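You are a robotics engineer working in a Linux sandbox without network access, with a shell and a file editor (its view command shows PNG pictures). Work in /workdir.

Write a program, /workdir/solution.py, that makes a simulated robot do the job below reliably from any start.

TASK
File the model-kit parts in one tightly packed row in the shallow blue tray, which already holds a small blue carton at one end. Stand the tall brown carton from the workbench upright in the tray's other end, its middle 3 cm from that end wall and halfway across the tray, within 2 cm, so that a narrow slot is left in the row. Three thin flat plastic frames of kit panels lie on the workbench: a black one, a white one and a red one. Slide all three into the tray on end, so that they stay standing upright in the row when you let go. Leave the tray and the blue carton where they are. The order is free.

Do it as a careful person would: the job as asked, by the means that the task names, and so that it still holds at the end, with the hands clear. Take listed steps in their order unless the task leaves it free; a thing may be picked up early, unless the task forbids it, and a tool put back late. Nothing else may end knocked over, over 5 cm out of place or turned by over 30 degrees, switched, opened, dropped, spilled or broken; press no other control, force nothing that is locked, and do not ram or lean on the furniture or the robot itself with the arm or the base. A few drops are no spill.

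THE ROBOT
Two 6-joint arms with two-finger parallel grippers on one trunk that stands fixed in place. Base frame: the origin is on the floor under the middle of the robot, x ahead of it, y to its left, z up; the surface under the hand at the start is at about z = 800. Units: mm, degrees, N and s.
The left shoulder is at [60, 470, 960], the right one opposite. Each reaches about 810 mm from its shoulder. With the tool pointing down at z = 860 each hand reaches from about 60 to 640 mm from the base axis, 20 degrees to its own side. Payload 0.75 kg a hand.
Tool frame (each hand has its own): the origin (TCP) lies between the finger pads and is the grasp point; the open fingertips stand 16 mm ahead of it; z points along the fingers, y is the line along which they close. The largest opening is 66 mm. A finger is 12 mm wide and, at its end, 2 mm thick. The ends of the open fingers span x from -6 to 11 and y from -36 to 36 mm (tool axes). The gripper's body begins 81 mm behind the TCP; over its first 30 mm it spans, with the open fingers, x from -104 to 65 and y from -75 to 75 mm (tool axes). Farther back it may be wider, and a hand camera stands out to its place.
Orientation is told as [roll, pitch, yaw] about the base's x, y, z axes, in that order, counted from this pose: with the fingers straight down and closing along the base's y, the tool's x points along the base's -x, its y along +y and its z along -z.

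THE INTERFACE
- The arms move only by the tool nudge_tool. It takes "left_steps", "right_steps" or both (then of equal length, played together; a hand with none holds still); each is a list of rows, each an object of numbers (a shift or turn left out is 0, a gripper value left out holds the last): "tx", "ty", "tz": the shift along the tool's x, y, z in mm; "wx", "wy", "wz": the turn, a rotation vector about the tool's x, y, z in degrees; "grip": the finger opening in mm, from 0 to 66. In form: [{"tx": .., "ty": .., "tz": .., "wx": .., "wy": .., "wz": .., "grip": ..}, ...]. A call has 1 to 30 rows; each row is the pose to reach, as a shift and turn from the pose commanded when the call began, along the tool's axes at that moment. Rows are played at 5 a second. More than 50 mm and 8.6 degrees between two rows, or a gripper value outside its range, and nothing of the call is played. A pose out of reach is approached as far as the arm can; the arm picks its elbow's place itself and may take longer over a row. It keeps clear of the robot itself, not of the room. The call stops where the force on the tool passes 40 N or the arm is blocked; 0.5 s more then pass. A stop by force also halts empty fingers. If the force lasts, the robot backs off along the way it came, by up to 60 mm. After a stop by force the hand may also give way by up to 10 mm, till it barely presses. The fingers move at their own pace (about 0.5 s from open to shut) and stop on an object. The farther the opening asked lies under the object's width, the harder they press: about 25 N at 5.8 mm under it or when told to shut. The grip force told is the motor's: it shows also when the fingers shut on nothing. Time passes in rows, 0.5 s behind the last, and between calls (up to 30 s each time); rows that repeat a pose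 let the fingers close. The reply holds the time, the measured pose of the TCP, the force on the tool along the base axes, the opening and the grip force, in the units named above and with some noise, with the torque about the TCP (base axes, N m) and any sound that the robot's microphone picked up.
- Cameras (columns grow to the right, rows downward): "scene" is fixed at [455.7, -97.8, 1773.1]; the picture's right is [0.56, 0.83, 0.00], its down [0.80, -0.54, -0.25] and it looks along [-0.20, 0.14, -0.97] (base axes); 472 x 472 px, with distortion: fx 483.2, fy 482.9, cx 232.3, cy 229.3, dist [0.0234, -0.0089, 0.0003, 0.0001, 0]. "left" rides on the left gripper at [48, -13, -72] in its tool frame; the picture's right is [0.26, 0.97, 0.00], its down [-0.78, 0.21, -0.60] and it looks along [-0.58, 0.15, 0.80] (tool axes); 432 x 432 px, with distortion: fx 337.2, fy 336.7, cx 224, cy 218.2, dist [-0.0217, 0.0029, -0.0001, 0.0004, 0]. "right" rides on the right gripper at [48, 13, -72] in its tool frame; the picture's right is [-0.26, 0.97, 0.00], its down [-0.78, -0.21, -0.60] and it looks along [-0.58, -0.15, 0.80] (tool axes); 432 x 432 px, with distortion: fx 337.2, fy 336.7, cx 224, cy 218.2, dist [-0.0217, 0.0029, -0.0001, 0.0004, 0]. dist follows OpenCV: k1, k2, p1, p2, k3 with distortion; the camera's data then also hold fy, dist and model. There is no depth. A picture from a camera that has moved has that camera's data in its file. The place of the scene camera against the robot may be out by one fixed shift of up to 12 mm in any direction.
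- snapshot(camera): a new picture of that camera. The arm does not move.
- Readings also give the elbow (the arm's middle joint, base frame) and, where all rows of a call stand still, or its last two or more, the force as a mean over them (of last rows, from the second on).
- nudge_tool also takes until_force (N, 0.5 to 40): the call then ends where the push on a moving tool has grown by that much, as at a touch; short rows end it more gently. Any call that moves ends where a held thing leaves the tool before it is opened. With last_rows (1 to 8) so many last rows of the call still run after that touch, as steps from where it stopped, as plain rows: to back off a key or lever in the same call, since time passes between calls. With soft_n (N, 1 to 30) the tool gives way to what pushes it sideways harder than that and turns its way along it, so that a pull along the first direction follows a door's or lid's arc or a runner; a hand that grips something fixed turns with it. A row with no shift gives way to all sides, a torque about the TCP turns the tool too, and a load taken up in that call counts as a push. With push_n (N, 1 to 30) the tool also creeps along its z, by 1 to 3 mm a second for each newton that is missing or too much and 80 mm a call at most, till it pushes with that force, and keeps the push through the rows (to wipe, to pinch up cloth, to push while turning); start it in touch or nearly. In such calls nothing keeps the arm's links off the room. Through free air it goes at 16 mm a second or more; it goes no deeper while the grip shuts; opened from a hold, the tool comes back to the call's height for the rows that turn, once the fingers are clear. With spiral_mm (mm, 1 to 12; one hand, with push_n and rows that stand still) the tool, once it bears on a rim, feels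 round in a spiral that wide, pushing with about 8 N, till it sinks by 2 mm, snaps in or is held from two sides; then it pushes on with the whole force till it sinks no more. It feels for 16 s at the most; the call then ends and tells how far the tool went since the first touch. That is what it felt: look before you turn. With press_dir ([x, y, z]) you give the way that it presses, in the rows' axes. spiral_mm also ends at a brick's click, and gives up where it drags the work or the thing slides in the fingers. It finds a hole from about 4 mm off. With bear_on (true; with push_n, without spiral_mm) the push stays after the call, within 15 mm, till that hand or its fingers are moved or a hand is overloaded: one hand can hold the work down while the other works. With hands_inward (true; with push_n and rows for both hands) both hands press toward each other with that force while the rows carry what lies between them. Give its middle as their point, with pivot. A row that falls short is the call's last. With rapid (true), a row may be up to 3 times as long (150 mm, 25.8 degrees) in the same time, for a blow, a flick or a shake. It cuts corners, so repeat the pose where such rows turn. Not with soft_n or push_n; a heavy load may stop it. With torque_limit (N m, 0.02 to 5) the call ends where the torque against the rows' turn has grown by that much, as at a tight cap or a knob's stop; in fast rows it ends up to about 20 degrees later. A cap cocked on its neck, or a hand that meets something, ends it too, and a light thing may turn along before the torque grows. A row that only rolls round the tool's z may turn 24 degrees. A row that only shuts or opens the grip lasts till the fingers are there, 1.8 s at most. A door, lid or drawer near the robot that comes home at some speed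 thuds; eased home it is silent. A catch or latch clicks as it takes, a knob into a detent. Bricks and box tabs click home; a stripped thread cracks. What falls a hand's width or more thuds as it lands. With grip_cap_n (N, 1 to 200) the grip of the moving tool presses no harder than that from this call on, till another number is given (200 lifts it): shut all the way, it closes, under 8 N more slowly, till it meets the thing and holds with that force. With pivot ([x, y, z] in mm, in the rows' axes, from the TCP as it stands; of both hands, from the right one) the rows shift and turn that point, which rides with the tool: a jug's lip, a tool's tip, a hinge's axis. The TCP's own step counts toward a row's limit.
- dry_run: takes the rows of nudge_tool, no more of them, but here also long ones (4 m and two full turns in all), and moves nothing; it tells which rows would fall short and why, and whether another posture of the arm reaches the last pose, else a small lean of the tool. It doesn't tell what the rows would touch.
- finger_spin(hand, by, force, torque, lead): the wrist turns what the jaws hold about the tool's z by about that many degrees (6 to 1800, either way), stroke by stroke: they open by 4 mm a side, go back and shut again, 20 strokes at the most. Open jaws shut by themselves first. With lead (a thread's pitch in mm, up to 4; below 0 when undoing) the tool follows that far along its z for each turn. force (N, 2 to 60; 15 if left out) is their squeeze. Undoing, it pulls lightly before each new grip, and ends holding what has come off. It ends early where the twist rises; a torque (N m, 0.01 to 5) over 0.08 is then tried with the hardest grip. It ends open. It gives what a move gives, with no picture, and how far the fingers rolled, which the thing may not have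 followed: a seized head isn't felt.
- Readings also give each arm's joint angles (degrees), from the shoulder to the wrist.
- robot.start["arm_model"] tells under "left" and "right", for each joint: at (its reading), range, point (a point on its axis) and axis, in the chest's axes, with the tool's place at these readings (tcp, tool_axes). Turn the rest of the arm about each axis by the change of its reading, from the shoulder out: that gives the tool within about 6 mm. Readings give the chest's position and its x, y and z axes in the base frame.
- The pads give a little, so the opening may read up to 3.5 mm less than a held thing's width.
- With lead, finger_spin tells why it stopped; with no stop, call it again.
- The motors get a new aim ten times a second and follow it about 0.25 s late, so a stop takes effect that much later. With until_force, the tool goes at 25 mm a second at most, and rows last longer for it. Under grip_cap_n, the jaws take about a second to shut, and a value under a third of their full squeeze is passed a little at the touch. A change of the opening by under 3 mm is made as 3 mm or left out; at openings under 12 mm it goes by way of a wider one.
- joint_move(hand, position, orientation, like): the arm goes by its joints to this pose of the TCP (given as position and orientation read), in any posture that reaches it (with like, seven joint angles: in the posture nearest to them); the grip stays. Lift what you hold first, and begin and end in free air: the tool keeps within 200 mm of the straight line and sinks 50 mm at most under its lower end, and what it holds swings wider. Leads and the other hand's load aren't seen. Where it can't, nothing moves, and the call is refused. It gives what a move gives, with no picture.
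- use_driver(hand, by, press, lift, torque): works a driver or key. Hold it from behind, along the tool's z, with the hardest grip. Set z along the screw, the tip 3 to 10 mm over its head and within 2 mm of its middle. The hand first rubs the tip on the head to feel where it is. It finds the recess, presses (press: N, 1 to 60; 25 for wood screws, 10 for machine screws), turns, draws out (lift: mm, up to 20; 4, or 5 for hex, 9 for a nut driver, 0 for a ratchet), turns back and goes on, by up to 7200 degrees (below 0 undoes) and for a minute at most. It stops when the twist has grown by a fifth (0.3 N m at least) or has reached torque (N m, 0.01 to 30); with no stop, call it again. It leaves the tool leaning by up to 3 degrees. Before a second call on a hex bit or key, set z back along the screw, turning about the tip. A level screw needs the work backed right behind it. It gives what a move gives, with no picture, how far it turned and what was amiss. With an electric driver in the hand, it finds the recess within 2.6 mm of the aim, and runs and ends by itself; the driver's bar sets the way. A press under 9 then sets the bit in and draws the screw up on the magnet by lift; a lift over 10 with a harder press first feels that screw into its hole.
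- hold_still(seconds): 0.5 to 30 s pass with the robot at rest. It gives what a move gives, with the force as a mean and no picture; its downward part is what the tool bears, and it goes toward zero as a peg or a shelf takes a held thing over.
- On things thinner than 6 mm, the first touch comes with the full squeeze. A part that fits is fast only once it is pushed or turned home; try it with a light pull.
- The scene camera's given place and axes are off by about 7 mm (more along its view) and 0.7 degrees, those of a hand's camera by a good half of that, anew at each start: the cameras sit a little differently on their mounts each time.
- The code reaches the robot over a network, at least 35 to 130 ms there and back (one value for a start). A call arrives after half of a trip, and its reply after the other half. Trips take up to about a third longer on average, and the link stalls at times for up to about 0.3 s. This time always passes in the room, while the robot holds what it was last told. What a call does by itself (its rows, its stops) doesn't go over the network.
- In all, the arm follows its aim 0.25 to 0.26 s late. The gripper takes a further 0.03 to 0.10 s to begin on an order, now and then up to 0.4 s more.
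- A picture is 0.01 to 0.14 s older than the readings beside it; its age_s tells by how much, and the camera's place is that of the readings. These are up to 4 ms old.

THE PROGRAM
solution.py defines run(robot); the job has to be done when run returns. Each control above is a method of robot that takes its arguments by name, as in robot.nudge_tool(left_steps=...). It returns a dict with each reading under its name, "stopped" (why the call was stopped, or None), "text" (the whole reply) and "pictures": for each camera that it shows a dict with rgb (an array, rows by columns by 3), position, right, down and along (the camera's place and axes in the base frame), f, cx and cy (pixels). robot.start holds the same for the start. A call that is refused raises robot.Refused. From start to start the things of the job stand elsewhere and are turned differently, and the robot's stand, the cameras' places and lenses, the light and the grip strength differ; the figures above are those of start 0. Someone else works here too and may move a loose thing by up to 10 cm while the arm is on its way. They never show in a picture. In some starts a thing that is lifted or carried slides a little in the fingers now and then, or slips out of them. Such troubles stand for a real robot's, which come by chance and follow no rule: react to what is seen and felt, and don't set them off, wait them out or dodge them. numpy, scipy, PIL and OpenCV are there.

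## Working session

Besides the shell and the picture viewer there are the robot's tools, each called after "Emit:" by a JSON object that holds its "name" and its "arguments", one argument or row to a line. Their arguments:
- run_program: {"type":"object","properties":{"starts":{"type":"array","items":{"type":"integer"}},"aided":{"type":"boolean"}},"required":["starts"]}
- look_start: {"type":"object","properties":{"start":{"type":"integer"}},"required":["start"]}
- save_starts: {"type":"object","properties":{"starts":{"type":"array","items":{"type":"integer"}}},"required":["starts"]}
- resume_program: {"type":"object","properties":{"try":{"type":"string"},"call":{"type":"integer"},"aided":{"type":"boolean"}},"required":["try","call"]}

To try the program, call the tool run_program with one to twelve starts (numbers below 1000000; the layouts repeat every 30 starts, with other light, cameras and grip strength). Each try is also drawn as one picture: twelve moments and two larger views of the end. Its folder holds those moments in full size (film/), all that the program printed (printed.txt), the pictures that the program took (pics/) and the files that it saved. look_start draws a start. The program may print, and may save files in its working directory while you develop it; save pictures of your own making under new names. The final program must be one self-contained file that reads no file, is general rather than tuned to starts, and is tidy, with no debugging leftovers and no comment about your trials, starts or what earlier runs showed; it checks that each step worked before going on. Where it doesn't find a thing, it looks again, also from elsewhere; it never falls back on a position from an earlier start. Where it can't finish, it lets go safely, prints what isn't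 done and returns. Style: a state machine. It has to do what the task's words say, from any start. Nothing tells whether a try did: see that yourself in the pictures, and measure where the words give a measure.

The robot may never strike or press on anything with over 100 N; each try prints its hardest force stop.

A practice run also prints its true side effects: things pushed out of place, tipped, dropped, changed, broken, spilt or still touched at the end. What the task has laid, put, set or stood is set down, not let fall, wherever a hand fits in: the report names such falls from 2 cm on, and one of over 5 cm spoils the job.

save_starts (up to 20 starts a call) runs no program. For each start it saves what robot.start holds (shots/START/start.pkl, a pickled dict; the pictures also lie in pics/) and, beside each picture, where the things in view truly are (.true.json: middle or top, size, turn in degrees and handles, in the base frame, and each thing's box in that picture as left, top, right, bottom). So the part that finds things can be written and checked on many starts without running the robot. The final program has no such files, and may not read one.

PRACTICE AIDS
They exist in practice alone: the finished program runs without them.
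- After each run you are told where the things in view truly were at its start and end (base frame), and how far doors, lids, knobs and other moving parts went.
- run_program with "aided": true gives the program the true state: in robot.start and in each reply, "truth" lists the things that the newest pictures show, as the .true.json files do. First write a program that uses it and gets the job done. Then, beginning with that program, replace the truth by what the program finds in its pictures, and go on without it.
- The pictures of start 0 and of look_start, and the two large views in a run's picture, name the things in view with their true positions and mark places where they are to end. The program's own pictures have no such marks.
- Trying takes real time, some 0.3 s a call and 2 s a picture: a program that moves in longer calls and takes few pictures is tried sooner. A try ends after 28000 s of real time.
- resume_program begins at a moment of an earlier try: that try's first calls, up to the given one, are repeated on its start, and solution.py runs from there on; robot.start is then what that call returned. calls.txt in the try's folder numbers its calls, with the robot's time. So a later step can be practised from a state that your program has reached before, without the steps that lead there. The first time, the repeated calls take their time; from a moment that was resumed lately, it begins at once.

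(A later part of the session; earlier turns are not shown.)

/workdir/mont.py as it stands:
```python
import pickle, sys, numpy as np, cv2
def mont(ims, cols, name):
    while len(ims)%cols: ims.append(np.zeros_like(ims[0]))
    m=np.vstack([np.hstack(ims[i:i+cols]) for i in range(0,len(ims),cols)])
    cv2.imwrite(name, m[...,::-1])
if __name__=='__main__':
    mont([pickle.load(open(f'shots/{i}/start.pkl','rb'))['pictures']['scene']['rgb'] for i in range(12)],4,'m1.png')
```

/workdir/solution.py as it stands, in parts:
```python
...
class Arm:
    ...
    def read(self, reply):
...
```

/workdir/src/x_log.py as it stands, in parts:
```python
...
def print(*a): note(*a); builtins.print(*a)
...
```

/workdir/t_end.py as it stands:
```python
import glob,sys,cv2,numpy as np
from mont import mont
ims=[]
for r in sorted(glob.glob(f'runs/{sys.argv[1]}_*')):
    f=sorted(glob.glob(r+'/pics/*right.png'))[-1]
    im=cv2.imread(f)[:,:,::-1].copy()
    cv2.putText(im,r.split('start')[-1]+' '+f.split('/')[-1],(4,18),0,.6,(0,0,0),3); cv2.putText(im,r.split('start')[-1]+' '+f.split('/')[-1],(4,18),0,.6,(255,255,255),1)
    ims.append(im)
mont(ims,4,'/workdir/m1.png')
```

View /workdir/runs/040_start118/film.png

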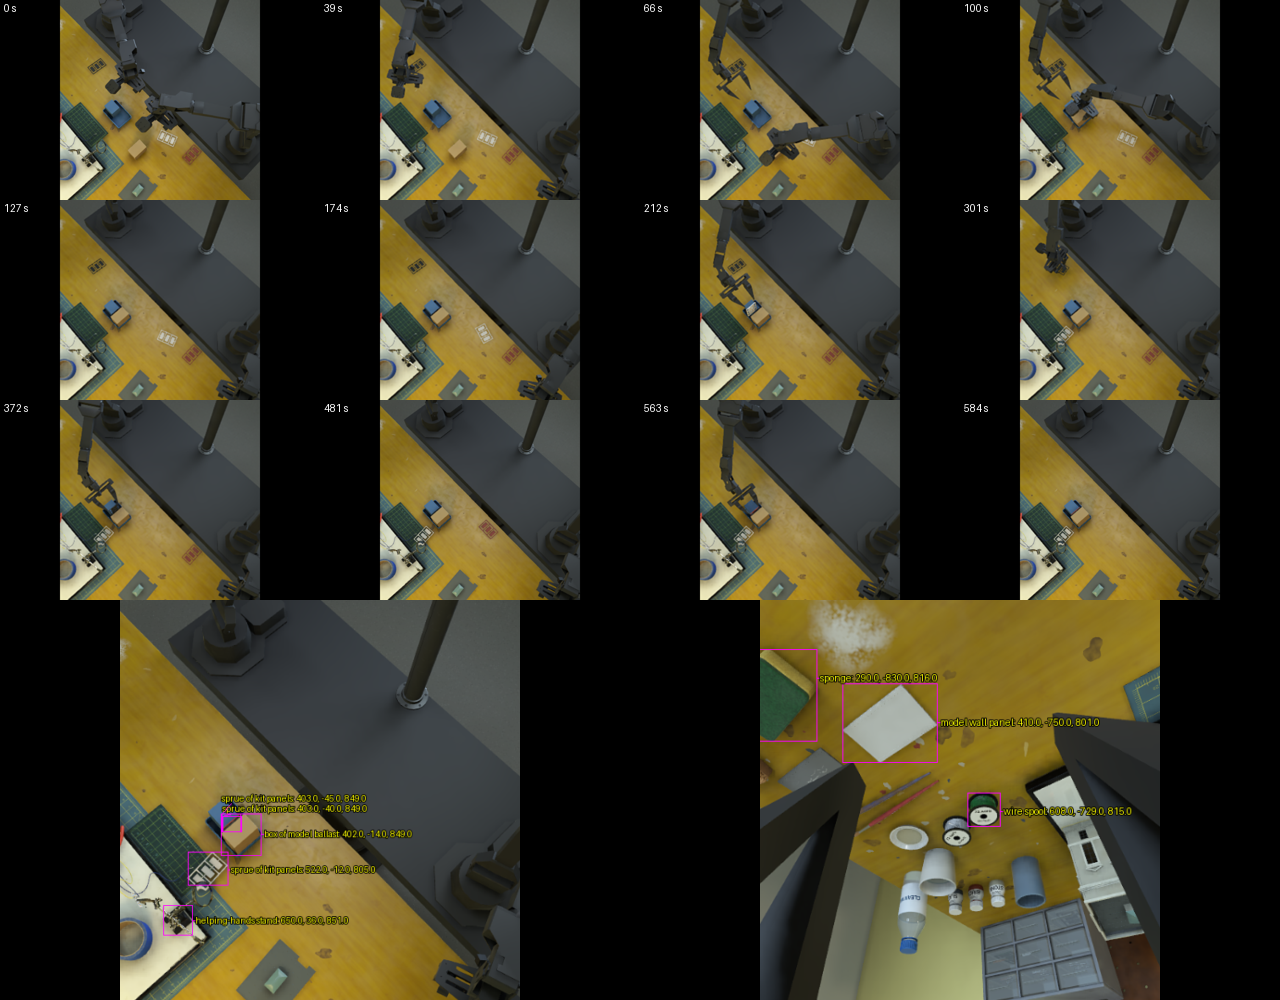

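Emit:
{"name": "run_program", "arguments": {
  "starts": [121,122,123,124,125,126,127,128,129],
  "aided": false
}}

```text
start 121: the program ran to its end; ended at 538 s after 379 calls; force stops 0; side effects: none; picture: runs/041_start121/film.png
truly, at the start (base frame, mm): box of model ballast middle [528.0, 209.0, 845.0], turned 0.0 degrees; parts tray top [450.0, 0.0, 804.0], turned -90.0 degrees; sprue of kit panels middle [320.0, -224.0, 801.0], turned 13.0 degrees; helping-hands stand middle [700.0, 86.0, 851.0], turned -91.0 degrees; sprue of kit panels middle [359.0, 147.0, 801.0], turned 8.0 degrees; sprue of kit panels middle [354.0, 378.0, 801.0], turned 172.0 degrees; box of model diodes middle [450.0, -30.0, 839.0], turned -90.0 degrees; parts tray middle [450.0, 0.0, 812.0], turned -90.0 degrees; small craft mat middle [604.0, -72.0, 803.0], turned -90.0 degrees; magnifier middle [619.0, 85.0, 856.0], turned to -0.2 degrees (shut -5.0, open 95.0); magnifier wing nut middle [675.0, 81.0, 886.0], turned to 0.0 degrees (shut -180.0, open 90.0); clip wing nut middle [697.0, 37.0, 895.0], turned to 0.0 degrees (shut -180.0, open 90.0); clip arm middle [714.0, 26.0, 921.0], turned to -0.0 degrees (shut -60.0, open 60.0); yellow strip lead middle [715.0, -101.0, 881.0]; blue strip lead middle [704.0, -38.0, 846.0]; wired light strip middle [726.0, 18.0, 947.0], turned -97.0 degrees
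truly, at the end (base frame, mm): box of model ballast middle [452.0, 36.0, 849.0], turned 0.0 degrees; sprue of kit panels middle [452.0, 9.0, 849.0], turned 180.0 degrees; helping-hands stand middle [700.0, 86.0, 851.0], turned -91.0 degrees; sprue of kit panels middle [454.0, 6.0, 849.0], turned 0.0 degrees; sprue of kit panels middle [454.0, 2.0, 849.0], turned -1.0 degrees; model wall panel middle [460.0, -700.0, 801.0], turned -90.0 degrees; sponge middle [340.0, -780.0, 816.0]; model entrance steps middle [580.0, 510.0, 806.0], turned -86.0 degrees; model platform panel middle [460.0, -860.0, 801.0], turned -90.0 degrees
truly, parts that move: magnifier turns from -5 (shut) to 95 (open) degrees: -0.2 at the start, -0.2 to -0.2 on the way, -0.2 at the end; magnifier wing nut turns from -180 (shut) to 90 (open) degrees: 0 at the start, 0 to 0 on the way, 0 at the end; clip wing nut turns from -180 (shut) to 90 (open) degrees: 0 at the start, 0 to 0 on the way, 0 at the end; clip arm turns from -60 (shut) to 60 (open) degrees: -0 at the start, -0 to -0 on the way, -0 at the end; spare clamp pin turns from -50 (shut) to 50 (open) degrees: -0 at the start, -0 to -0 on the way, -0 at the end; spare-clamp wing nut turns from -180 (shut) to 90 (open) degrees: -0 at the start, -0 to -0 on the way, -0 at the end; stand cross bar turns from -60 (shut) to 60 (open) degrees: -0 at the start, -0 to -0 on the way, -0 at the end; bar wing nut turns from -180 (shut) to 90 (open) degrees: -0 at the start, -0 to -0 on the way, -0 at the end
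The row is complete.

start 122: the program ran to its end; ended at 541 s after 376 calls; force stops 0; side effects: none; picture: runs/041_start122/film.png
truly, at the start (base frame, mm): box of model ballast middle [410.0, 165.0, 845.0], turned 0.0 degrees; parts tray top [400.0, -50.0, 804.0], turned -90.0 degrees; sprue of kit panels middle [264.0, -339.0, 801.0], turned 3.0 degrees; helping-hands stand middle [650.0, 36.0, 851.0], turned -91.0 degrees; sprue of kit panels middle [269.0, 29.0, 801.0], turned -40.0 degrees; sprue of kit panels middle [325.0, 339.0, 801.0], turned -39.0 degrees; box of model diodes middle [400.0, -80.0, 839.0], turned -90.0 degrees; parts tray middle [400.0, -50.0, 812.0], turned -90.0 degrees; small craft mat middle [554.0, -122.0, 803.0], turned -90.0 degrees; magnifier middle [569.0, 35.0, 856.0], turned to -0.2 degrees (shut -5.0, open 95.0); magnifier wing nut middle [625.0, 31.0, 886.0], turned to 0.0 degrees (shut -180.0, open 90.0); clip wing nut middle [647.0, -13.0, 895.0], turned to 0.0 degrees (shut -180.0, open 90.0); clip arm middle [664.0, -24.0, 921.0], turned to -0.0 degrees (shut -60.0, open 60.0); wired light strip middle [676.0, -32.0, 947.0], turned -97.0 degrees; blue strip lead middle [654.0, -88.0, 846.0]; crocodile clip middle [674.0, -26.0, 927.0], turned to -0.1 degrees (shut 0.0, open 26.0)
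truly, at the end (base frame, mm): box of model ballast middle [402.0, -14.0, 849.0], turned 0.0 degrees; sprue of kit panels middle [404.0, -40.0, 849.0], turned 0.0 degrees; helping-hands stand middle [650.0, 36.0, 851.0], turned -91.0 degrees; sprue of kit panels middle [404.0, -43.0, 849.0], turned 180.0 degrees; sprue of kit panels middle [404.0, -48.0, 849.0], turned 180.0 degrees; model wall panel middle [410.0, -750.0, 801.0], turned -90.0 degrees; model entrance steps middle [530.0, 460.0, 806.0], turned -86.0 degrees; sponge middle [290.0, -830.0, 816.0]; wire spool middle [609.0, -729.0, 815.0], turned 60.0 degrees; soldering iron middle [702.0, 485.0, 842.0], turned -90.0 degrees
truly, parts that move: magnifier turns from -5 (shut) to 95 (open) degrees: -0.2 at the start, -0.2 to -0.2 on the way, -0.2 at the end; magnifier wing nut turns from -180 (shut) to 90 (open) degrees: 0 at the start, 0 to 0 on the way, 0 at the end; clip wing nut turns from -180 (shut) to 90 (open) degrees: 0 at the start, 0 to 0 on the way, 0 at the end; clip arm turns from -60 (shut) to 60 (open) degrees: -0 at the start, -0 to -0 on the way, -0 at the end; crocodile clip turns from 0 (shut) to 26 (open) degrees: -0.1 at the start, -0.1 to -0.1 on the way, -0.1 at the end; spare-clamp wing nut turns from -180 (shut) to 90 (open) degrees: -0 at the start, -0 to -0 on the way, -0 at the end; spare clamp pin turns from -50 (shut) to 50 (open) degrees: -0 at the start, -0 to -0 on the way, -0 at the end; stand cross bar turns from -60 (shut) to 60 (open) degrees: -0 at the start, -0 to -0 on the way, -0 at the end
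APPROACH: the left camera does not show the brown one where it was
The row is complete.

start 123: the program ran to its end; ended at 624 s after 418 calls; force stops 0; side effects: none; picture: runs/041_start123/film.png
truly, at the start (base frame, mm): box of model ballast middle [404.0, 156.0, 845.0], turned 0.0 degrees; sprue of kit panels middle [284.0, -350.0, 801.0], turned -144.0 degrees; helping-hands stand middle [650.0, 36.0, 851.0], turned -91.0 degrees; sprue of kit panels middle [252.0, 132.0, 801.0], turned 69.0 degrees; sprue of kit panels middle [367.0, 264.0, 801.0], turned 59.0 degrees; box of model diodes middle [400.0, -80.0, 839.0], turned -90.0 degrees; parts tray middle [400.0, -50.0, 812.0], turned -90.0 degrees; magnifier middle [569.0, 35.0, 856.0], turned to -0.2 degrees (shut -5.0, open 95.0); magnifier wing nut middle [625.0, 31.0, 886.0], turned to 0.0 degrees (shut -180.0, open 90.0); spare clamp pin middle [629.0, 119.0, 851.0], turned to -0.0 degrees (shut -50.0, open 50.0); spare-clamp wing nut middle [639.0, 119.0, 863.0], turned to -0.0 degrees (shut -180.0, open 90.0); notched model roof middle [570.0, 300.0, 810.0], turned -84.0 degrees; small craft mat middle [554.0, -122.0, 803.0], turned -90.0 degrees; stand cross bar middle [650.0, 47.0, 876.0], turned to -0.0 degrees (shut -60.0, open 60.0); bar wing nut middle [663.0, 54.0, 879.0], turned to -0.0 degrees (shut -180.0, open 90.0); clip wing nut middle [647.0, -13.0, 895.0], turned to 0.0 degrees (shut -180.0, open 90.0)
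truly, at the end (base frame, mm): box of model ballast middle [403.0, -12.0, 849.0], turned 0.0 degrees; sprue of kit panels middle [403.0, -39.0, 849.0], turned 0.0 degrees; helping-hands stand middle [650.0, 36.0, 851.0], turned -91.0 degrees; sprue of kit panels middle [404.0, -43.0, 849.0], turned 180.0 degrees; sprue of kit panels middle [401.0, -47.0, 849.0], turned 0.0 degrees; model wall panel middle [410.0, -750.0, 801.0], turned -90.0 degrees; model entrance steps middle [530.0, 460.0, 806.0], turned -86.0 degrees; wire spool middle [530.0, 717.0, 815.0], turned 10.0 degrees; sponge middle [290.0, -830.0, 816.0]; wire spool middle [609.0, -729.0, 815.0], turned 60.0 degrees; soldering iron middle [702.0, 485.0, 842.0], turned -90.0 degrees
truly, parts that move: magnifier turns from -5 (shut) to 95 (open) degrees: -0.2 at the start, -0.2 to -0.2 on the way, -0.2 at the end; magnifier wing nut turns from -180 (shut) to 90 (open) degrees: 0 at the start, 0 to 0 on the way, 0 at the end; spare clamp pin turns from -50 (shut) to 50 (open) degrees: -0 at the start, -0 to -0 on the way, -0 at the end; spare-clamp wing nut turns from -180 (shut) to 90 (open) degrees: -0 at the start, -0 to -0 on the way, -0 at the end; stand cross bar turns from -60 (shut) to 60 (open) degrees: -0 at the start, -0 to -0 on the way, -0 at the end; bar wing nut turns from -180 (shut) to 90 (open) degrees: -0 at the start, -0 to -0 on the way, -0 at the end; clip wing nut turns from -180 (shut) to 90 (open) degrees: 0 at the start, 0 to 0 on the way, 0 at the end; clip arm turns from -60 (shut) to 60 (open) degrees: -0 at the start, -0 to -0 on the way, -0 at the end
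APPROACH: the right camera does not show the black one where it was
GRASP: stopped in row 5 (right hand): the held thing left the tool
The row is complete.

start 124: the program ran to its end; ended at 615 s after 403 calls; force stops 0; side effects: none; picture: runs/041_start124/film.png
truly, at the start (base frame, mm): box of model ballast middle [420.0, 276.0, 845.0], turned 0.0 degrees; parts tray top [400.0, 0.0, 804.0], turned -90.0 degrees; sprue of kit panels middle [296.0, -27.0, 801.0], turned -173.0 degrees; helping-hands stand middle [650.0, 86.0, 851.0], turned -92.0 degrees; sprue of kit panels middle [282.0, 238.0, 801.0], turned 158.0 degrees; sprue of kit panels middle [294.0, 361.0, 801.0], turned 135.0 degrees; box of model diodes middle [400.0, -30.0, 839.0], turned -90.0 degrees; parts tray middle [400.0, 0.0, 812.0], turned -90.0 degrees; magnifier middle [569.0, 84.0, 856.0], turned to -0.2 degrees (shut -5.0, open 95.0); small craft mat middle [554.0, -72.0, 803.0], turned -90.0 degrees; magnifier wing nut middle [626.0, 80.0, 886.0], turned to 0.0 degrees (shut -180.0, open 90.0); clip wing nut middle [647.0, 37.0, 895.0], turned to 0.0 degrees (shut -180.0, open 90.0); clip arm middle [664.0, 26.0, 921.0], turned to -0.0 degrees (shut -60.0, open 60.0); wired light strip middle [676.0, 18.0, 947.0], turned -97.0 degrees; crocodile clip middle [674.0, 23.0, 927.0], turned to -0.1 degrees (shut 0.0, open 26.0); blue strip lead middle [654.0, -38.0, 846.0]
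truly, at the end (base frame, mm): box of model ballast middle [405.0, 38.0, 849.0], turned 0.0 degrees; sprue of kit panels middle [402.0, 11.0, 849.0], turned 0.0 degrees; helping-hands stand middle [650.0, 86.0, 851.0], turned -92.0 degrees; sprue of kit panels middle [402.0, 8.0, 849.0], turned 0.0 degrees; sprue of kit panels middle [402.0, 2.0, 849.0], turned 180.0 degrees; model wall panel middle [410.0, -700.0, 801.0], turned -90.0 degrees; sponge middle [290.0, -780.0, 816.0]; model entrance steps middle [530.0, 510.0, 806.0], turned -86.0 degrees; wire spool middle [609.0, -679.0, 815.0], turned 60.0 degrees; model platform panel middle [410.0, -860.0, 801.0], turned -90.0 degrees; art brush middle [500.0, -820.0, 805.0], turned -92.0 degrees; soldering iron middle [702.0, 535.0, 842.0], turned -90.0 degrees; art brush middle [530.0, -820.0, 805.0], turned -87.0 degrees; green circuit board middle [625.0, 452.0, 801.0], turned -98.0 degrees
truly, parts that move: magnifier turns from -5 (shut) to 95 (open) degrees: -0.2 at the start, -0.2 to -0.2 on the way, -0.2 at the end; magnifier wing nut turns from -180 (shut) to 90 (open) degrees: 0 at the start, 0 to 0 on the way, 0 at the end; clip wing nut turns from -180 (shut) to 90 (open) degrees: 0 at the start, 0 to 0 on the way, 0 at the end; clip arm turns from -60 (shut) to 60 (open) degrees: -0 at the start, -0 to -0 on the way, -0 at the end; crocodile clip turns from 0 (shut) to 26 (open) degrees: -0.1 at the start, -0.1 to -0.1 on the way, -0.1 at the end; pliers handle turns from 0 (shut) to 50 (open) degrees: 34 at the start, 34 to 34 on the way, 34 at the end; stand cross bar turns from -60 (shut) to 60 (open) degrees: -0 at the start, -0 to -0 on the way, -0 at the end; bar wing nut turns from -180 (shut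) to 90 (open) degrees: -0 at the start, -0 to -0 on the way, -0 at the end
The row is complete.

start 125: the program ran to its end; ended at 543 s after 373 calls; force stops 0; side effects: none; picture: runs/041_start125/film.png
truly, at the start (base frame, mm): box of model ballast middle [392.0, 229.0, 845.0], turned 0.0 degrees; parts tray top [400.0, -50.0, 804.0], turned -90.0 degrees; sprue of kit panels middle [315.0, -312.0, 801.0], turned -114.0 degrees; helping-hands stand middle [650.0, 36.0, 851.0], turned -91.0 degrees; sprue of kit panels middle [372.0, 112.0, 801.0], turned -145.0 degrees; sprue of kit panels middle [268.0, 193.0, 801.0], turned 113.0 degrees; box of model diodes middle [400.0, -80.0, 839.0], turned -90.0 degrees; notched model roof middle [570.0, 300.0, 810.0], turned -84.0 degrees; parts tray middle [400.0, -50.0, 812.0], turned -90.0 degrees; model entrance steps middle [530.0, 460.0, 806.0], turned -86.0 degrees; magnifier middle [569.0, 35.0, 856.0], turned to -0.2 degrees (shut -5.0, open 95.0); green circuit board middle [625.0, 402.0, 801.0], turned -98.0 degrees; magnifier wing nut middle [625.0, 31.0, 886.0], turned to 0.0 degrees (shut -180.0, open 90.0); stand cross bar middle [650.0, 47.0, 876.0], turned to -0.0 degrees (shut -60.0, open 60.0); solder reel middle [701.0, 391.0, 815.0], turned -70.0 degrees; soldering iron middle [702.0, 485.0, 842.0], turned -90.0 degrees
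truly, at the end (base frame, mm): box of model ballast middle [403.0, -13.0, 849.0], turned -1.0 degrees; sprue of kit panels middle [403.0, -40.0, 849.0], turned 179.0 degrees; helping-hands stand middle [650.0, 36.0, 851.0], turned -91.0 degrees; sprue of kit panels middle [403.0, -43.0, 849.0], turned 179.0 degrees; sprue of kit panels middle [402.0, -48.0, 849.0], turned -1.0 degrees; model wall panel middle [410.0, -750.0, 801.0], turned -90.0 degrees; model entrance steps middle [530.0, 460.0, 806.0], turned -86.0 degrees; sponge middle [290.0, -830.0, 816.0]; wire spool middle [609.0, -729.0, 815.0], turned 60.0 degrees
truly, parts that move: magnifier turns from -5 (shut) to 95 (open) degrees: -0.2 at the start, -0.2 to -0.2 on the way, -0.2 at the end; magnifier wing nut turns from -180 (shut) to 90 (open) degrees: 0 at the start, 0 to 0 on the way, 0 at the end; stand cross bar turns from -60 (shut) to 60 (open) degrees: -0 at the start, -0 to -0 on the way, -0 at the end; clip wing nut turns from -180 (shut) to 90 (open) degrees: 0 at the start, 0 to 0 on the way, 0 at the end; clip arm turns from -60 (shut) to 60 (open) degrees: -0 at the start, -0 to -0 on the way, -0 at the end; pliers handle turns from 0 (shut) to 50 (open) degrees: 34 at the start, 34 to 34 on the way, 34 at the end; spare clamp pin turns from -50 (shut) to 50 (open) degrees: -0 at the start, -0 to -0 on the way, -0 at the end; spare-clamp wing nut turns from -180 (shut) to 90 (open) degrees: -0 at the start, -0 to -0 on the way, -0 at the end
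The row is complete.

start 126: the program ran to its end; ended at 693 s after 458 calls; force stops 0; side effects: none; picture: runs/041_start126/film.png
truly, at the start (base frame, mm): box of model ballast middle [448.0, 107.0, 845.0], turned 0.0 degrees; sprue of kit panels middle [237.0, -154.0, 801.0], turned -167.0 degrees; helping-hands stand middle [650.0, 36.0, 851.0], turned -92.0 degrees; sprue of kit panels middle [264.0, 125.0, 801.0], turned 128.0 degrees; sprue of kit panels middle [277.0, 272.0, 801.0], turned 81.0 degrees; box of model diodes middle [400.0, -80.0, 839.0], turned -90.0 degrees; parts tray middle [400.0, -50.0, 812.0], turned -90.0 degrees; magnifier middle [569.0, 34.0, 856.0], turned to -0.2 degrees (shut -5.0, open 95.0); small craft mat middle [554.0, -122.0, 803.0], turned -90.0 degrees; magnifier wing nut middle [625.0, 30.0, 886.0], turned to 0.0 degrees (shut -180.0, open 90.0); clip wing nut middle [647.0, -13.0, 895.0], turned to 0.0 degrees (shut -180.0, open 90.0); clip arm middle [664.0, -24.0, 921.0], turned to -0.0 degrees (shut -60.0, open 60.0); wired light strip middle [676.0, -32.0, 947.0], turned -97.0 degrees; notched model roof middle [570.0, 300.0, 810.0], turned -84.0 degrees; spare clamp pin middle [629.0, 119.0, 851.0], turned to -0.0 degrees (shut -50.0, open 50.0); spare-clamp wing nut middle [639.0, 119.0, 863.0], turned to -0.0 degrees (shut -180.0, open 90.0)
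truly, at the end (base frame, mm): box of model ballast middle [402.0, -13.0, 849.0], turned -1.0 degrees; sprue of kit panels middle [401.0, -40.0, 849.0], turned -1.0 degrees; helping-hands stand middle [650.0, 36.0, 851.0], turned -92.0 degrees; sprue of kit panels middle [403.0, -43.0, 849.0], turned -1.0 degrees; sprue of kit panels middle [402.0, -48.0, 849.0], turned 0.0 degrees; model wall panel middle [410.0, -750.0, 801.0], turned -90.0 degrees; sponge middle [290.0, -830.0, 816.0]; wire spool middle [608.0, -729.0, 815.0], turned 60.0 degrees
truly, parts that move: magnifier turns from -5 (shut) to 95 (open) degrees: -0.2 at the start, -0.2 to -0.2 on the way, -0.2 at the end; magnifier wing nut turns from -180 (shut) to 90 (open) degrees: 0 at the start, 0 to 0 on the way, 0 at the end; clip wing nut turns from -180 (shut) to 90 (open) degrees: 0 at the start, 0 to 0 on the way, 0 at the end; clip arm turns from -60 (shut) to 60 (open) degrees: -0 at the start, -0 to -0 on the way, -0 at the end; spare clamp pin turns from -50 (shut) to 50 (open) degrees: -0 at the start, -0 to -0 on the way, -0 at the end; spare-clamp wing nut turns from -180 (shut) to 90 (open) degrees: -0 at the start, -0 to -0 on the way, -0 at the end; stand cross bar turns from -60 (shut) to 60 (open) degrees: -0 at the start, -0 to -0 on the way, -0 at the end; pliers handle turns from 0 (shut) to 50 (open) degrees: 34 at the start, 34 to 34 on the way, 34 at the end
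APPROACH: the left camera does not show the brown one where it was
GRASP: stopped in row 6 (left hand): the held thing left the tool
GRASP: stopped in row 6 (left hand): the held thing left the tool
GRASP: stopped in row 5 (right hand): the held thing left the tool
The row is complete.

start 127: the program ran to its end; ended at 591 s after 375 calls; force stops 0; side effects: none; picture: runs/041_start127/film.png
truly, at the start (base frame, mm): box of model ballast middle [416.0, 204.0, 845.0], turned 0.0 degrees; sprue of kit panels middle [445.0, -188.0, 801.0], turned -121.0 degrees; helping-hands stand middle [750.0, 36.0, 851.0], turned -92.0 degrees; sprue of kit panels middle [397.0, 7.0, 801.0], turned 6.0 degrees; sprue of kit panels middle [334.0, 144.0, 801.0], turned -5.0 degrees; box of model diodes middle [500.0, -80.0, 839.0], turned -90.0 degrees; parts tray middle [500.0, -50.0, 812.0], turned -90.0 degrees; small craft mat middle [654.0, -122.0, 803.0], turned -90.0 degrees; magnifier middle [669.0, 34.0, 856.0], turned to -0.2 degrees (shut -5.0, open 95.0); pliers handle middle [744.0, -214.0, 828.0], turned to 34.0 degrees (shut 0.0, open 50.0); yellow strip lead middle [764.0, -151.0, 881.0]; blue strip lead middle [754.0, -89.0, 846.0]; magnifier wing nut middle [725.0, 30.0, 886.0], turned to 0.0 degrees (shut -180.0, open 90.0); clip arm middle [764.0, -24.0, 921.0], turned to -0.0 degrees (shut -60.0, open 60.0); wired light strip middle [776.0, -32.0, 947.0], turned -97.0 degrees; crocodile clip middle [774.0, -27.0, 927.0], turned to -0.1 degrees (shut 0.0, open 26.0)
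truly, at the end (base frame, mm): box of model ballast middle [504.0, -10.0, 849.0], turned 0.0 degrees; sprue of kit panels middle [502.0, -39.0, 849.0], turned 0.0 degrees; helping-hands stand middle [750.0, 36.0, 851.0], turned -92.0 degrees; sprue of kit panels middle [503.0, -43.0, 849.0], turned 0.0 degrees; sprue of kit panels middle [496.0, -36.0, 849.0], turned 180.0 degrees; sponge middle [390.0, -830.0, 816.0]; model wall panel middle [510.0, -750.0, 801.0], turned -90.0 degrees; cotton rag middle [453.0, 828.0, 801.0], its own corners [[346.0, 925.0, 801.0], [354.0, 727.0, 801.0], [553.0, 735.0, 801.0], [545.0, 932.0, 801.0]], 100% lying open; model entrance steps middle [630.0, 460.0, 806.0], turned -86.0 degrees; wire spool middle [630.0, 716.0, 815.0], turned 10.0 degrees
truly, parts that move: magnifier turns from -5 (shut) to 95 (open) degrees: -0.2 at the start, -0.2 to -0.2 on the way, -0.2 at the end; pliers handle turns from 0 (shut) to 50 (open) degrees: 34 at the start, 34 to 34 on the way, 34 at the end; magnifier wing nut turns from -180 (shut) to 90 (open) degrees: 0 at the start, 0 to 0 on the way, 0 at the end; clip arm turns from -60 (shut) to 60 (open) degrees: -0 at the start, -0 to -0 on the way, -0 at the end; crocodile clip turns from 0 (shut) to 26 (open) degrees: -0.1 at the start, -0.1 to -0.1 on the way, -0.1 at the end; spare clamp pin turns from -50 (shut) to 50 (open) degrees: -0 at the start, -0 to -0 on the way, -0 at the end; spare-clamp wing nut turns from -180 (shut) to 90 (open) degrees: -0 at the start, -0 to -0 on the way, -0 at the end; stand cross bar turns from -60 (shut) to 60 (open) degrees: -0 at the start, -0 to -0 on the way, -0 at the end
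APPROACH: the left camera does not show the brown one where it was
STAND_CARTON: stopped in row 6 (left hand): the held thing left the tool
SLIDE_FRAME: stopped in row 2 (right hand): the held thing left the tool
The row is complete.

start 128: the program ran to its end; ended at 569 s after 397 calls; force stops 0; side effects: none; picture: runs/041_start128/film.png
truly, at the start (base frame, mm): box of model ballast middle [420.0, 159.0, 845.0], turned 0.0 degrees; sprue of kit panels middle [407.0, -262.0, 801.0], turned 144.0 degrees; helping-hands stand middle [650.0, 36.0, 851.0], turned -92.0 degrees; sprue of kit panels middle [256.0, 149.0, 801.0], turned 42.0 degrees; sprue of kit panels middle [355.0, 237.0, 801.0], turned -21.0 degrees; box of model diodes middle [400.0, -80.0, 839.0], turned -90.0 degrees; parts tray middle [400.0, -50.0, 812.0], turned -90.0 degrees; magnifier middle [569.0, 34.0, 856.0], turned to -0.2 degrees (shut -5.0, open 95.0); notched model roof middle [570.0, 300.0, 810.0], turned -84.0 degrees; small craft mat middle [554.0, -122.0, 803.0], turned -90.0 degrees; spare clamp pin middle [629.0, 119.0, 851.0], turned to -0.0 degrees (shut -50.0, open 50.0); spare-clamp wing nut middle [639.0, 119.0, 863.0], turned to -0.0 degrees (shut -180.0, open 90.0); magnifier wing nut middle [625.0, 30.0, 886.0], turned to 0.0 degrees (shut -180.0, open 90.0); stand cross bar middle [650.0, 47.0, 876.0], turned to -0.0 degrees (shut -60.0, open 60.0); bar wing nut middle [663.0, 54.0, 879.0], turned to -0.0 degrees (shut -180.0, open 90.0); clip wing nut middle [647.0, -13.0, 895.0], turned to 0.0 degrees (shut -180.0, open 90.0)
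truly, at the end (base frame, mm): box of model ballast middle [404.0, -13.0, 849.0], turned -1.0 degrees; sprue of kit panels middle [405.0, -40.0, 849.0], turned -1.0 degrees; helping-hands stand middle [650.0, 36.0, 851.0], turned -92.0 degrees; sprue of kit panels middle [402.0, -48.0, 849.0], turned -1.0 degrees; sprue of kit panels middle [400.0, -43.0, 849.0], turned 179.0 degrees; model wall panel middle [410.0, -750.0, 801.0], turned -90.0 degrees; sponge middle [290.0, -830.0, 816.0]; wire spool middle [608.0, -729.0, 815.0], turned 60.0 degrees
truly, parts that move: magnifier turns from -5 (shut) to 95 (open) degrees: -0.2 at the start, -0.2 to -0.2 on the way, -0.2 at the end; spare clamp pin turns from -50 (shut) to 50 (open) degrees: -0 at the start, -0 to -0 on the way, -0 at the end; spare-clamp wing nut turns from -180 (shut) to 90 (open) degrees: -0 at the start, -0 to -0 on the way, -0 at the end; magnifier wing nut turns from -180 (shut) to 90 (open) degrees: 0 at the start, 0 to 0 on the way, 0 at the end; stand cross bar turns from -60 (shut) to 60 (open) degrees: -0 at the start, -0 to -0 on the way, -0 at the end; bar wing nut turns from -180 (shut) to 90 (open) degrees: -0 at the start, -0 to -0 on the way, -0 at the end; clip wing nut turns from -180 (shut) to 90 (open) degrees: 0 at the start, 0 to 0 on the way, 0 at the end; clip arm turns from -60 (shut) to 60 (open) degrees: -0 at the start, -0 to -0 on the way, -0 at the end
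APPROACH: the left camera does not show the white one where it was
The row is complete.

start 129: the program ran to its end; ended at 568 s after 401 calls; force stops 0; side effects: none; picture: runs/041_start129/film.png
truly, at the start (base frame, mm): box of model ballast middle [459.0, 51.0, 845.0], turned 0.0 degrees; sprue of kit panels middle [443.0, -300.0, 801.0], turned -132.0 degrees; helping-hands stand middle [700.0, -14.0, 851.0], turned -92.0 degrees; sprue of kit panels middle [357.0, 48.0, 801.0], turned 15.0 degrees; sprue of kit panels middle [400.0, 194.0, 801.0], turned 143.0 degrees; box of model diodes middle [450.0, -130.0, 839.0], turned -90.0 degrees; parts tray middle [450.0, -100.0, 812.0], turned -90.0 degrees; magnifier middle [619.0, -16.0, 856.0], turned to -0.2 degrees (shut -5.0, open 95.0); notched model roof middle [620.0, 250.0, 810.0], turned -84.0 degrees; spare clamp pin middle [679.0, 69.0, 851.0], turned to -0.0 degrees (shut -50.0, open 50.0); spare-clamp wing nut middle [689.0, 69.0, 863.0], turned to -0.0 degrees (shut -180.0, open 90.0); magnifier wing nut middle [675.0, -20.0, 886.0], turned to 0.0 degrees (shut -180.0, open 90.0); small craft mat middle [604.0, -172.0, 803.0], turned -90.0 degrees; stand cross bar middle [700.0, -3.0, 876.0], turned to -0.0 degrees (shut -60.0, open 60.0); bar wing nut middle [713.0, 4.0, 879.0], turned to -0.0 degrees (shut -180.0, open 90.0)
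truly, at the end (base frame, mm): box of model ballast middle [453.0, -64.0, 849.0], turned 0.0 degrees; sprue of kit panels middle [453.0, -91.0, 849.0], turned 0.0 degrees; helping-hands stand middle [700.0, -14.0, 851.0], turned -92.0 degrees; sprue of kit panels middle [452.0, -99.0, 849.0], turned 180.0 degrees; sprue of kit panels middle [453.0, -95.0, 849.0], turned -1.0 degrees; model wall panel middle [460.0, -800.0, 801.0], turned -90.0 degrees; sponge middle [340.0, -880.0, 816.0]; model entrance steps middle [580.0, 410.0, 806.0], turned -86.0 degrees
truly, parts that move: magnifier turns from -5 (shut) to 95 (open) degrees: -0.2 at the start, -0.2 to -0.2 on the way, -0.2 at the end; spare clamp pin turns from -50 (shut) to 50 (open) degrees: -0 at the start, -0 to -0 on the way, -0 at the end; spare-clamp wing nut turns from -180 (shut) to 90 (open) degrees: -0 at the start, -0 to -0 on the way, -0 at the end; magnifier wing nut turns from -180 (shut) to 90 (open) degrees: 0 at the start, 0 to 0 on the way, 0 at the end; stand cross bar turns from -60 (shut) to 60 (open) degrees: -0 at the start, -0 to -0 on the way, -0 at the end; bar wing nut turns from -180 (shut) to 90 (open) degrees: -0 at the start, -0 to -0 on the way, -0 at the end; clip wing nut turns from -180 (shut) to 90 (open) degrees: 0 at the start, 0 to 0 on the way, 0 at the end; clip arm turns from -60 (shut) to 60 (open) degrees: -0 at the start, -0 to -0 on the way, -0 at the end
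APPROACH: the left camera does not show the white one where it was
The row is complete.
```

```bash
cd /workdir && cmp solution.py keep/final039.py && echo same && python3 t_end.py 040 && cp m1.png m040.png && python3 t_end.py 041 && cp m1.png m041.png && python3 -c "import ast;ast.parse(open('solution.py').read());print('ok')" && grep -n "open(\|imwrite\|\.save(\|truth\|pickle" solution.py | head
```

```text
same
ok
```

View /workdir/m040.png

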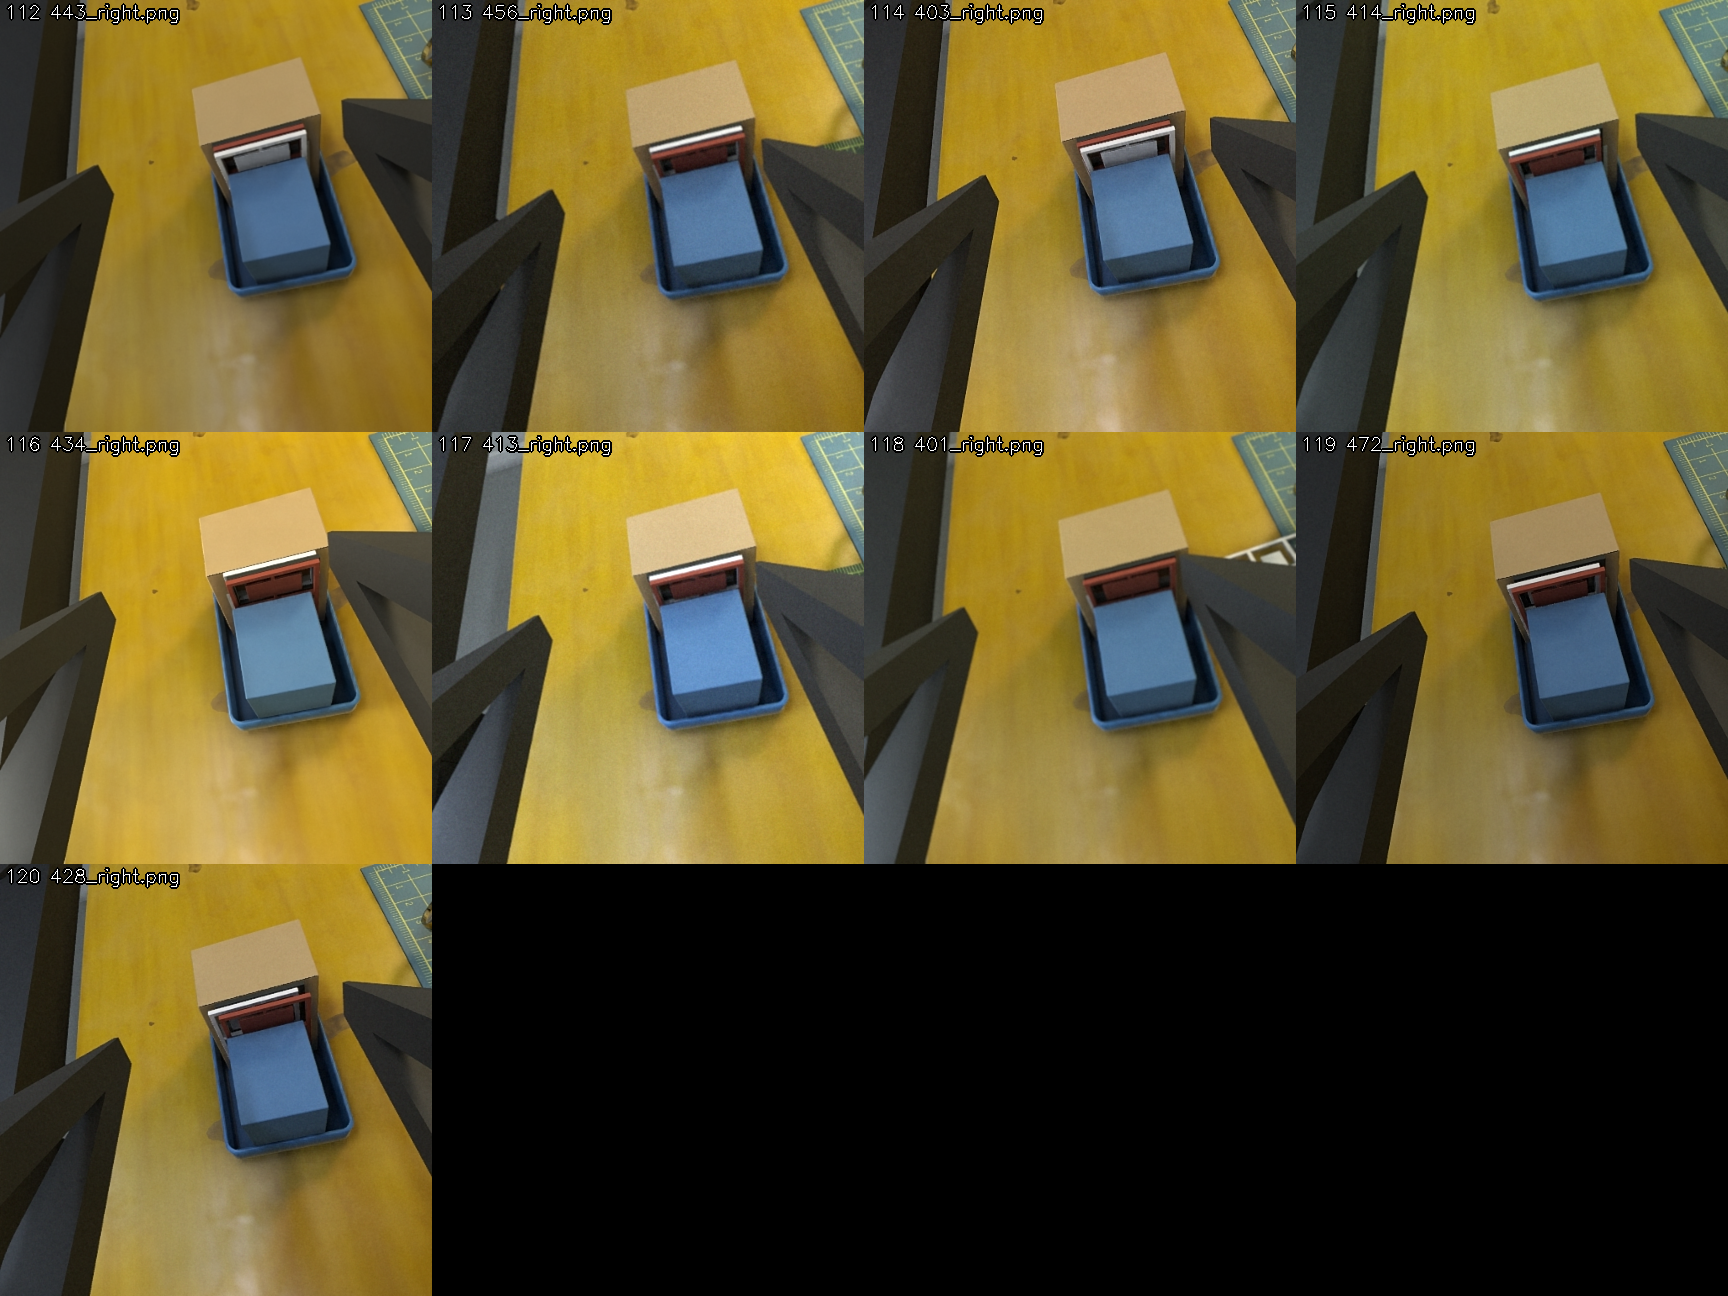

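View /workdir/m041.png

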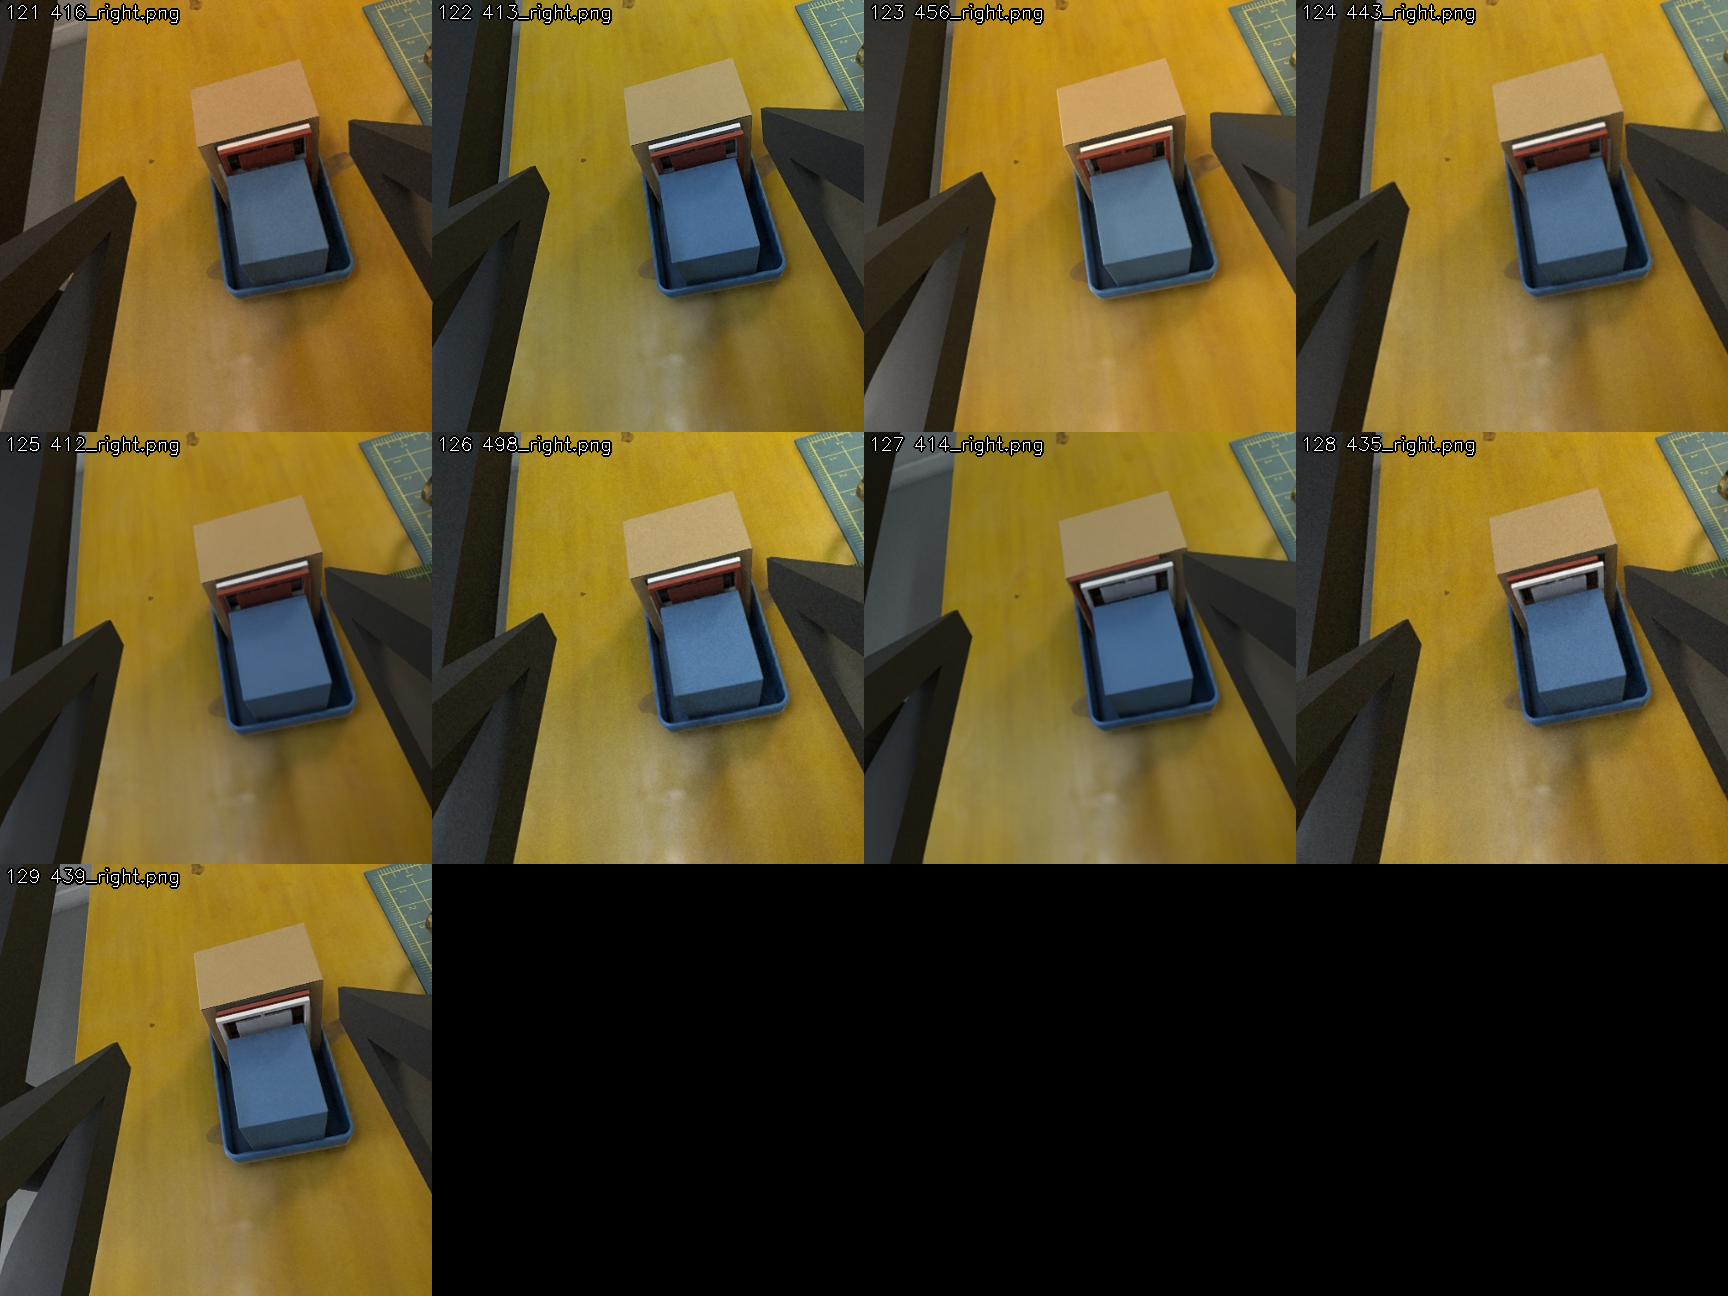

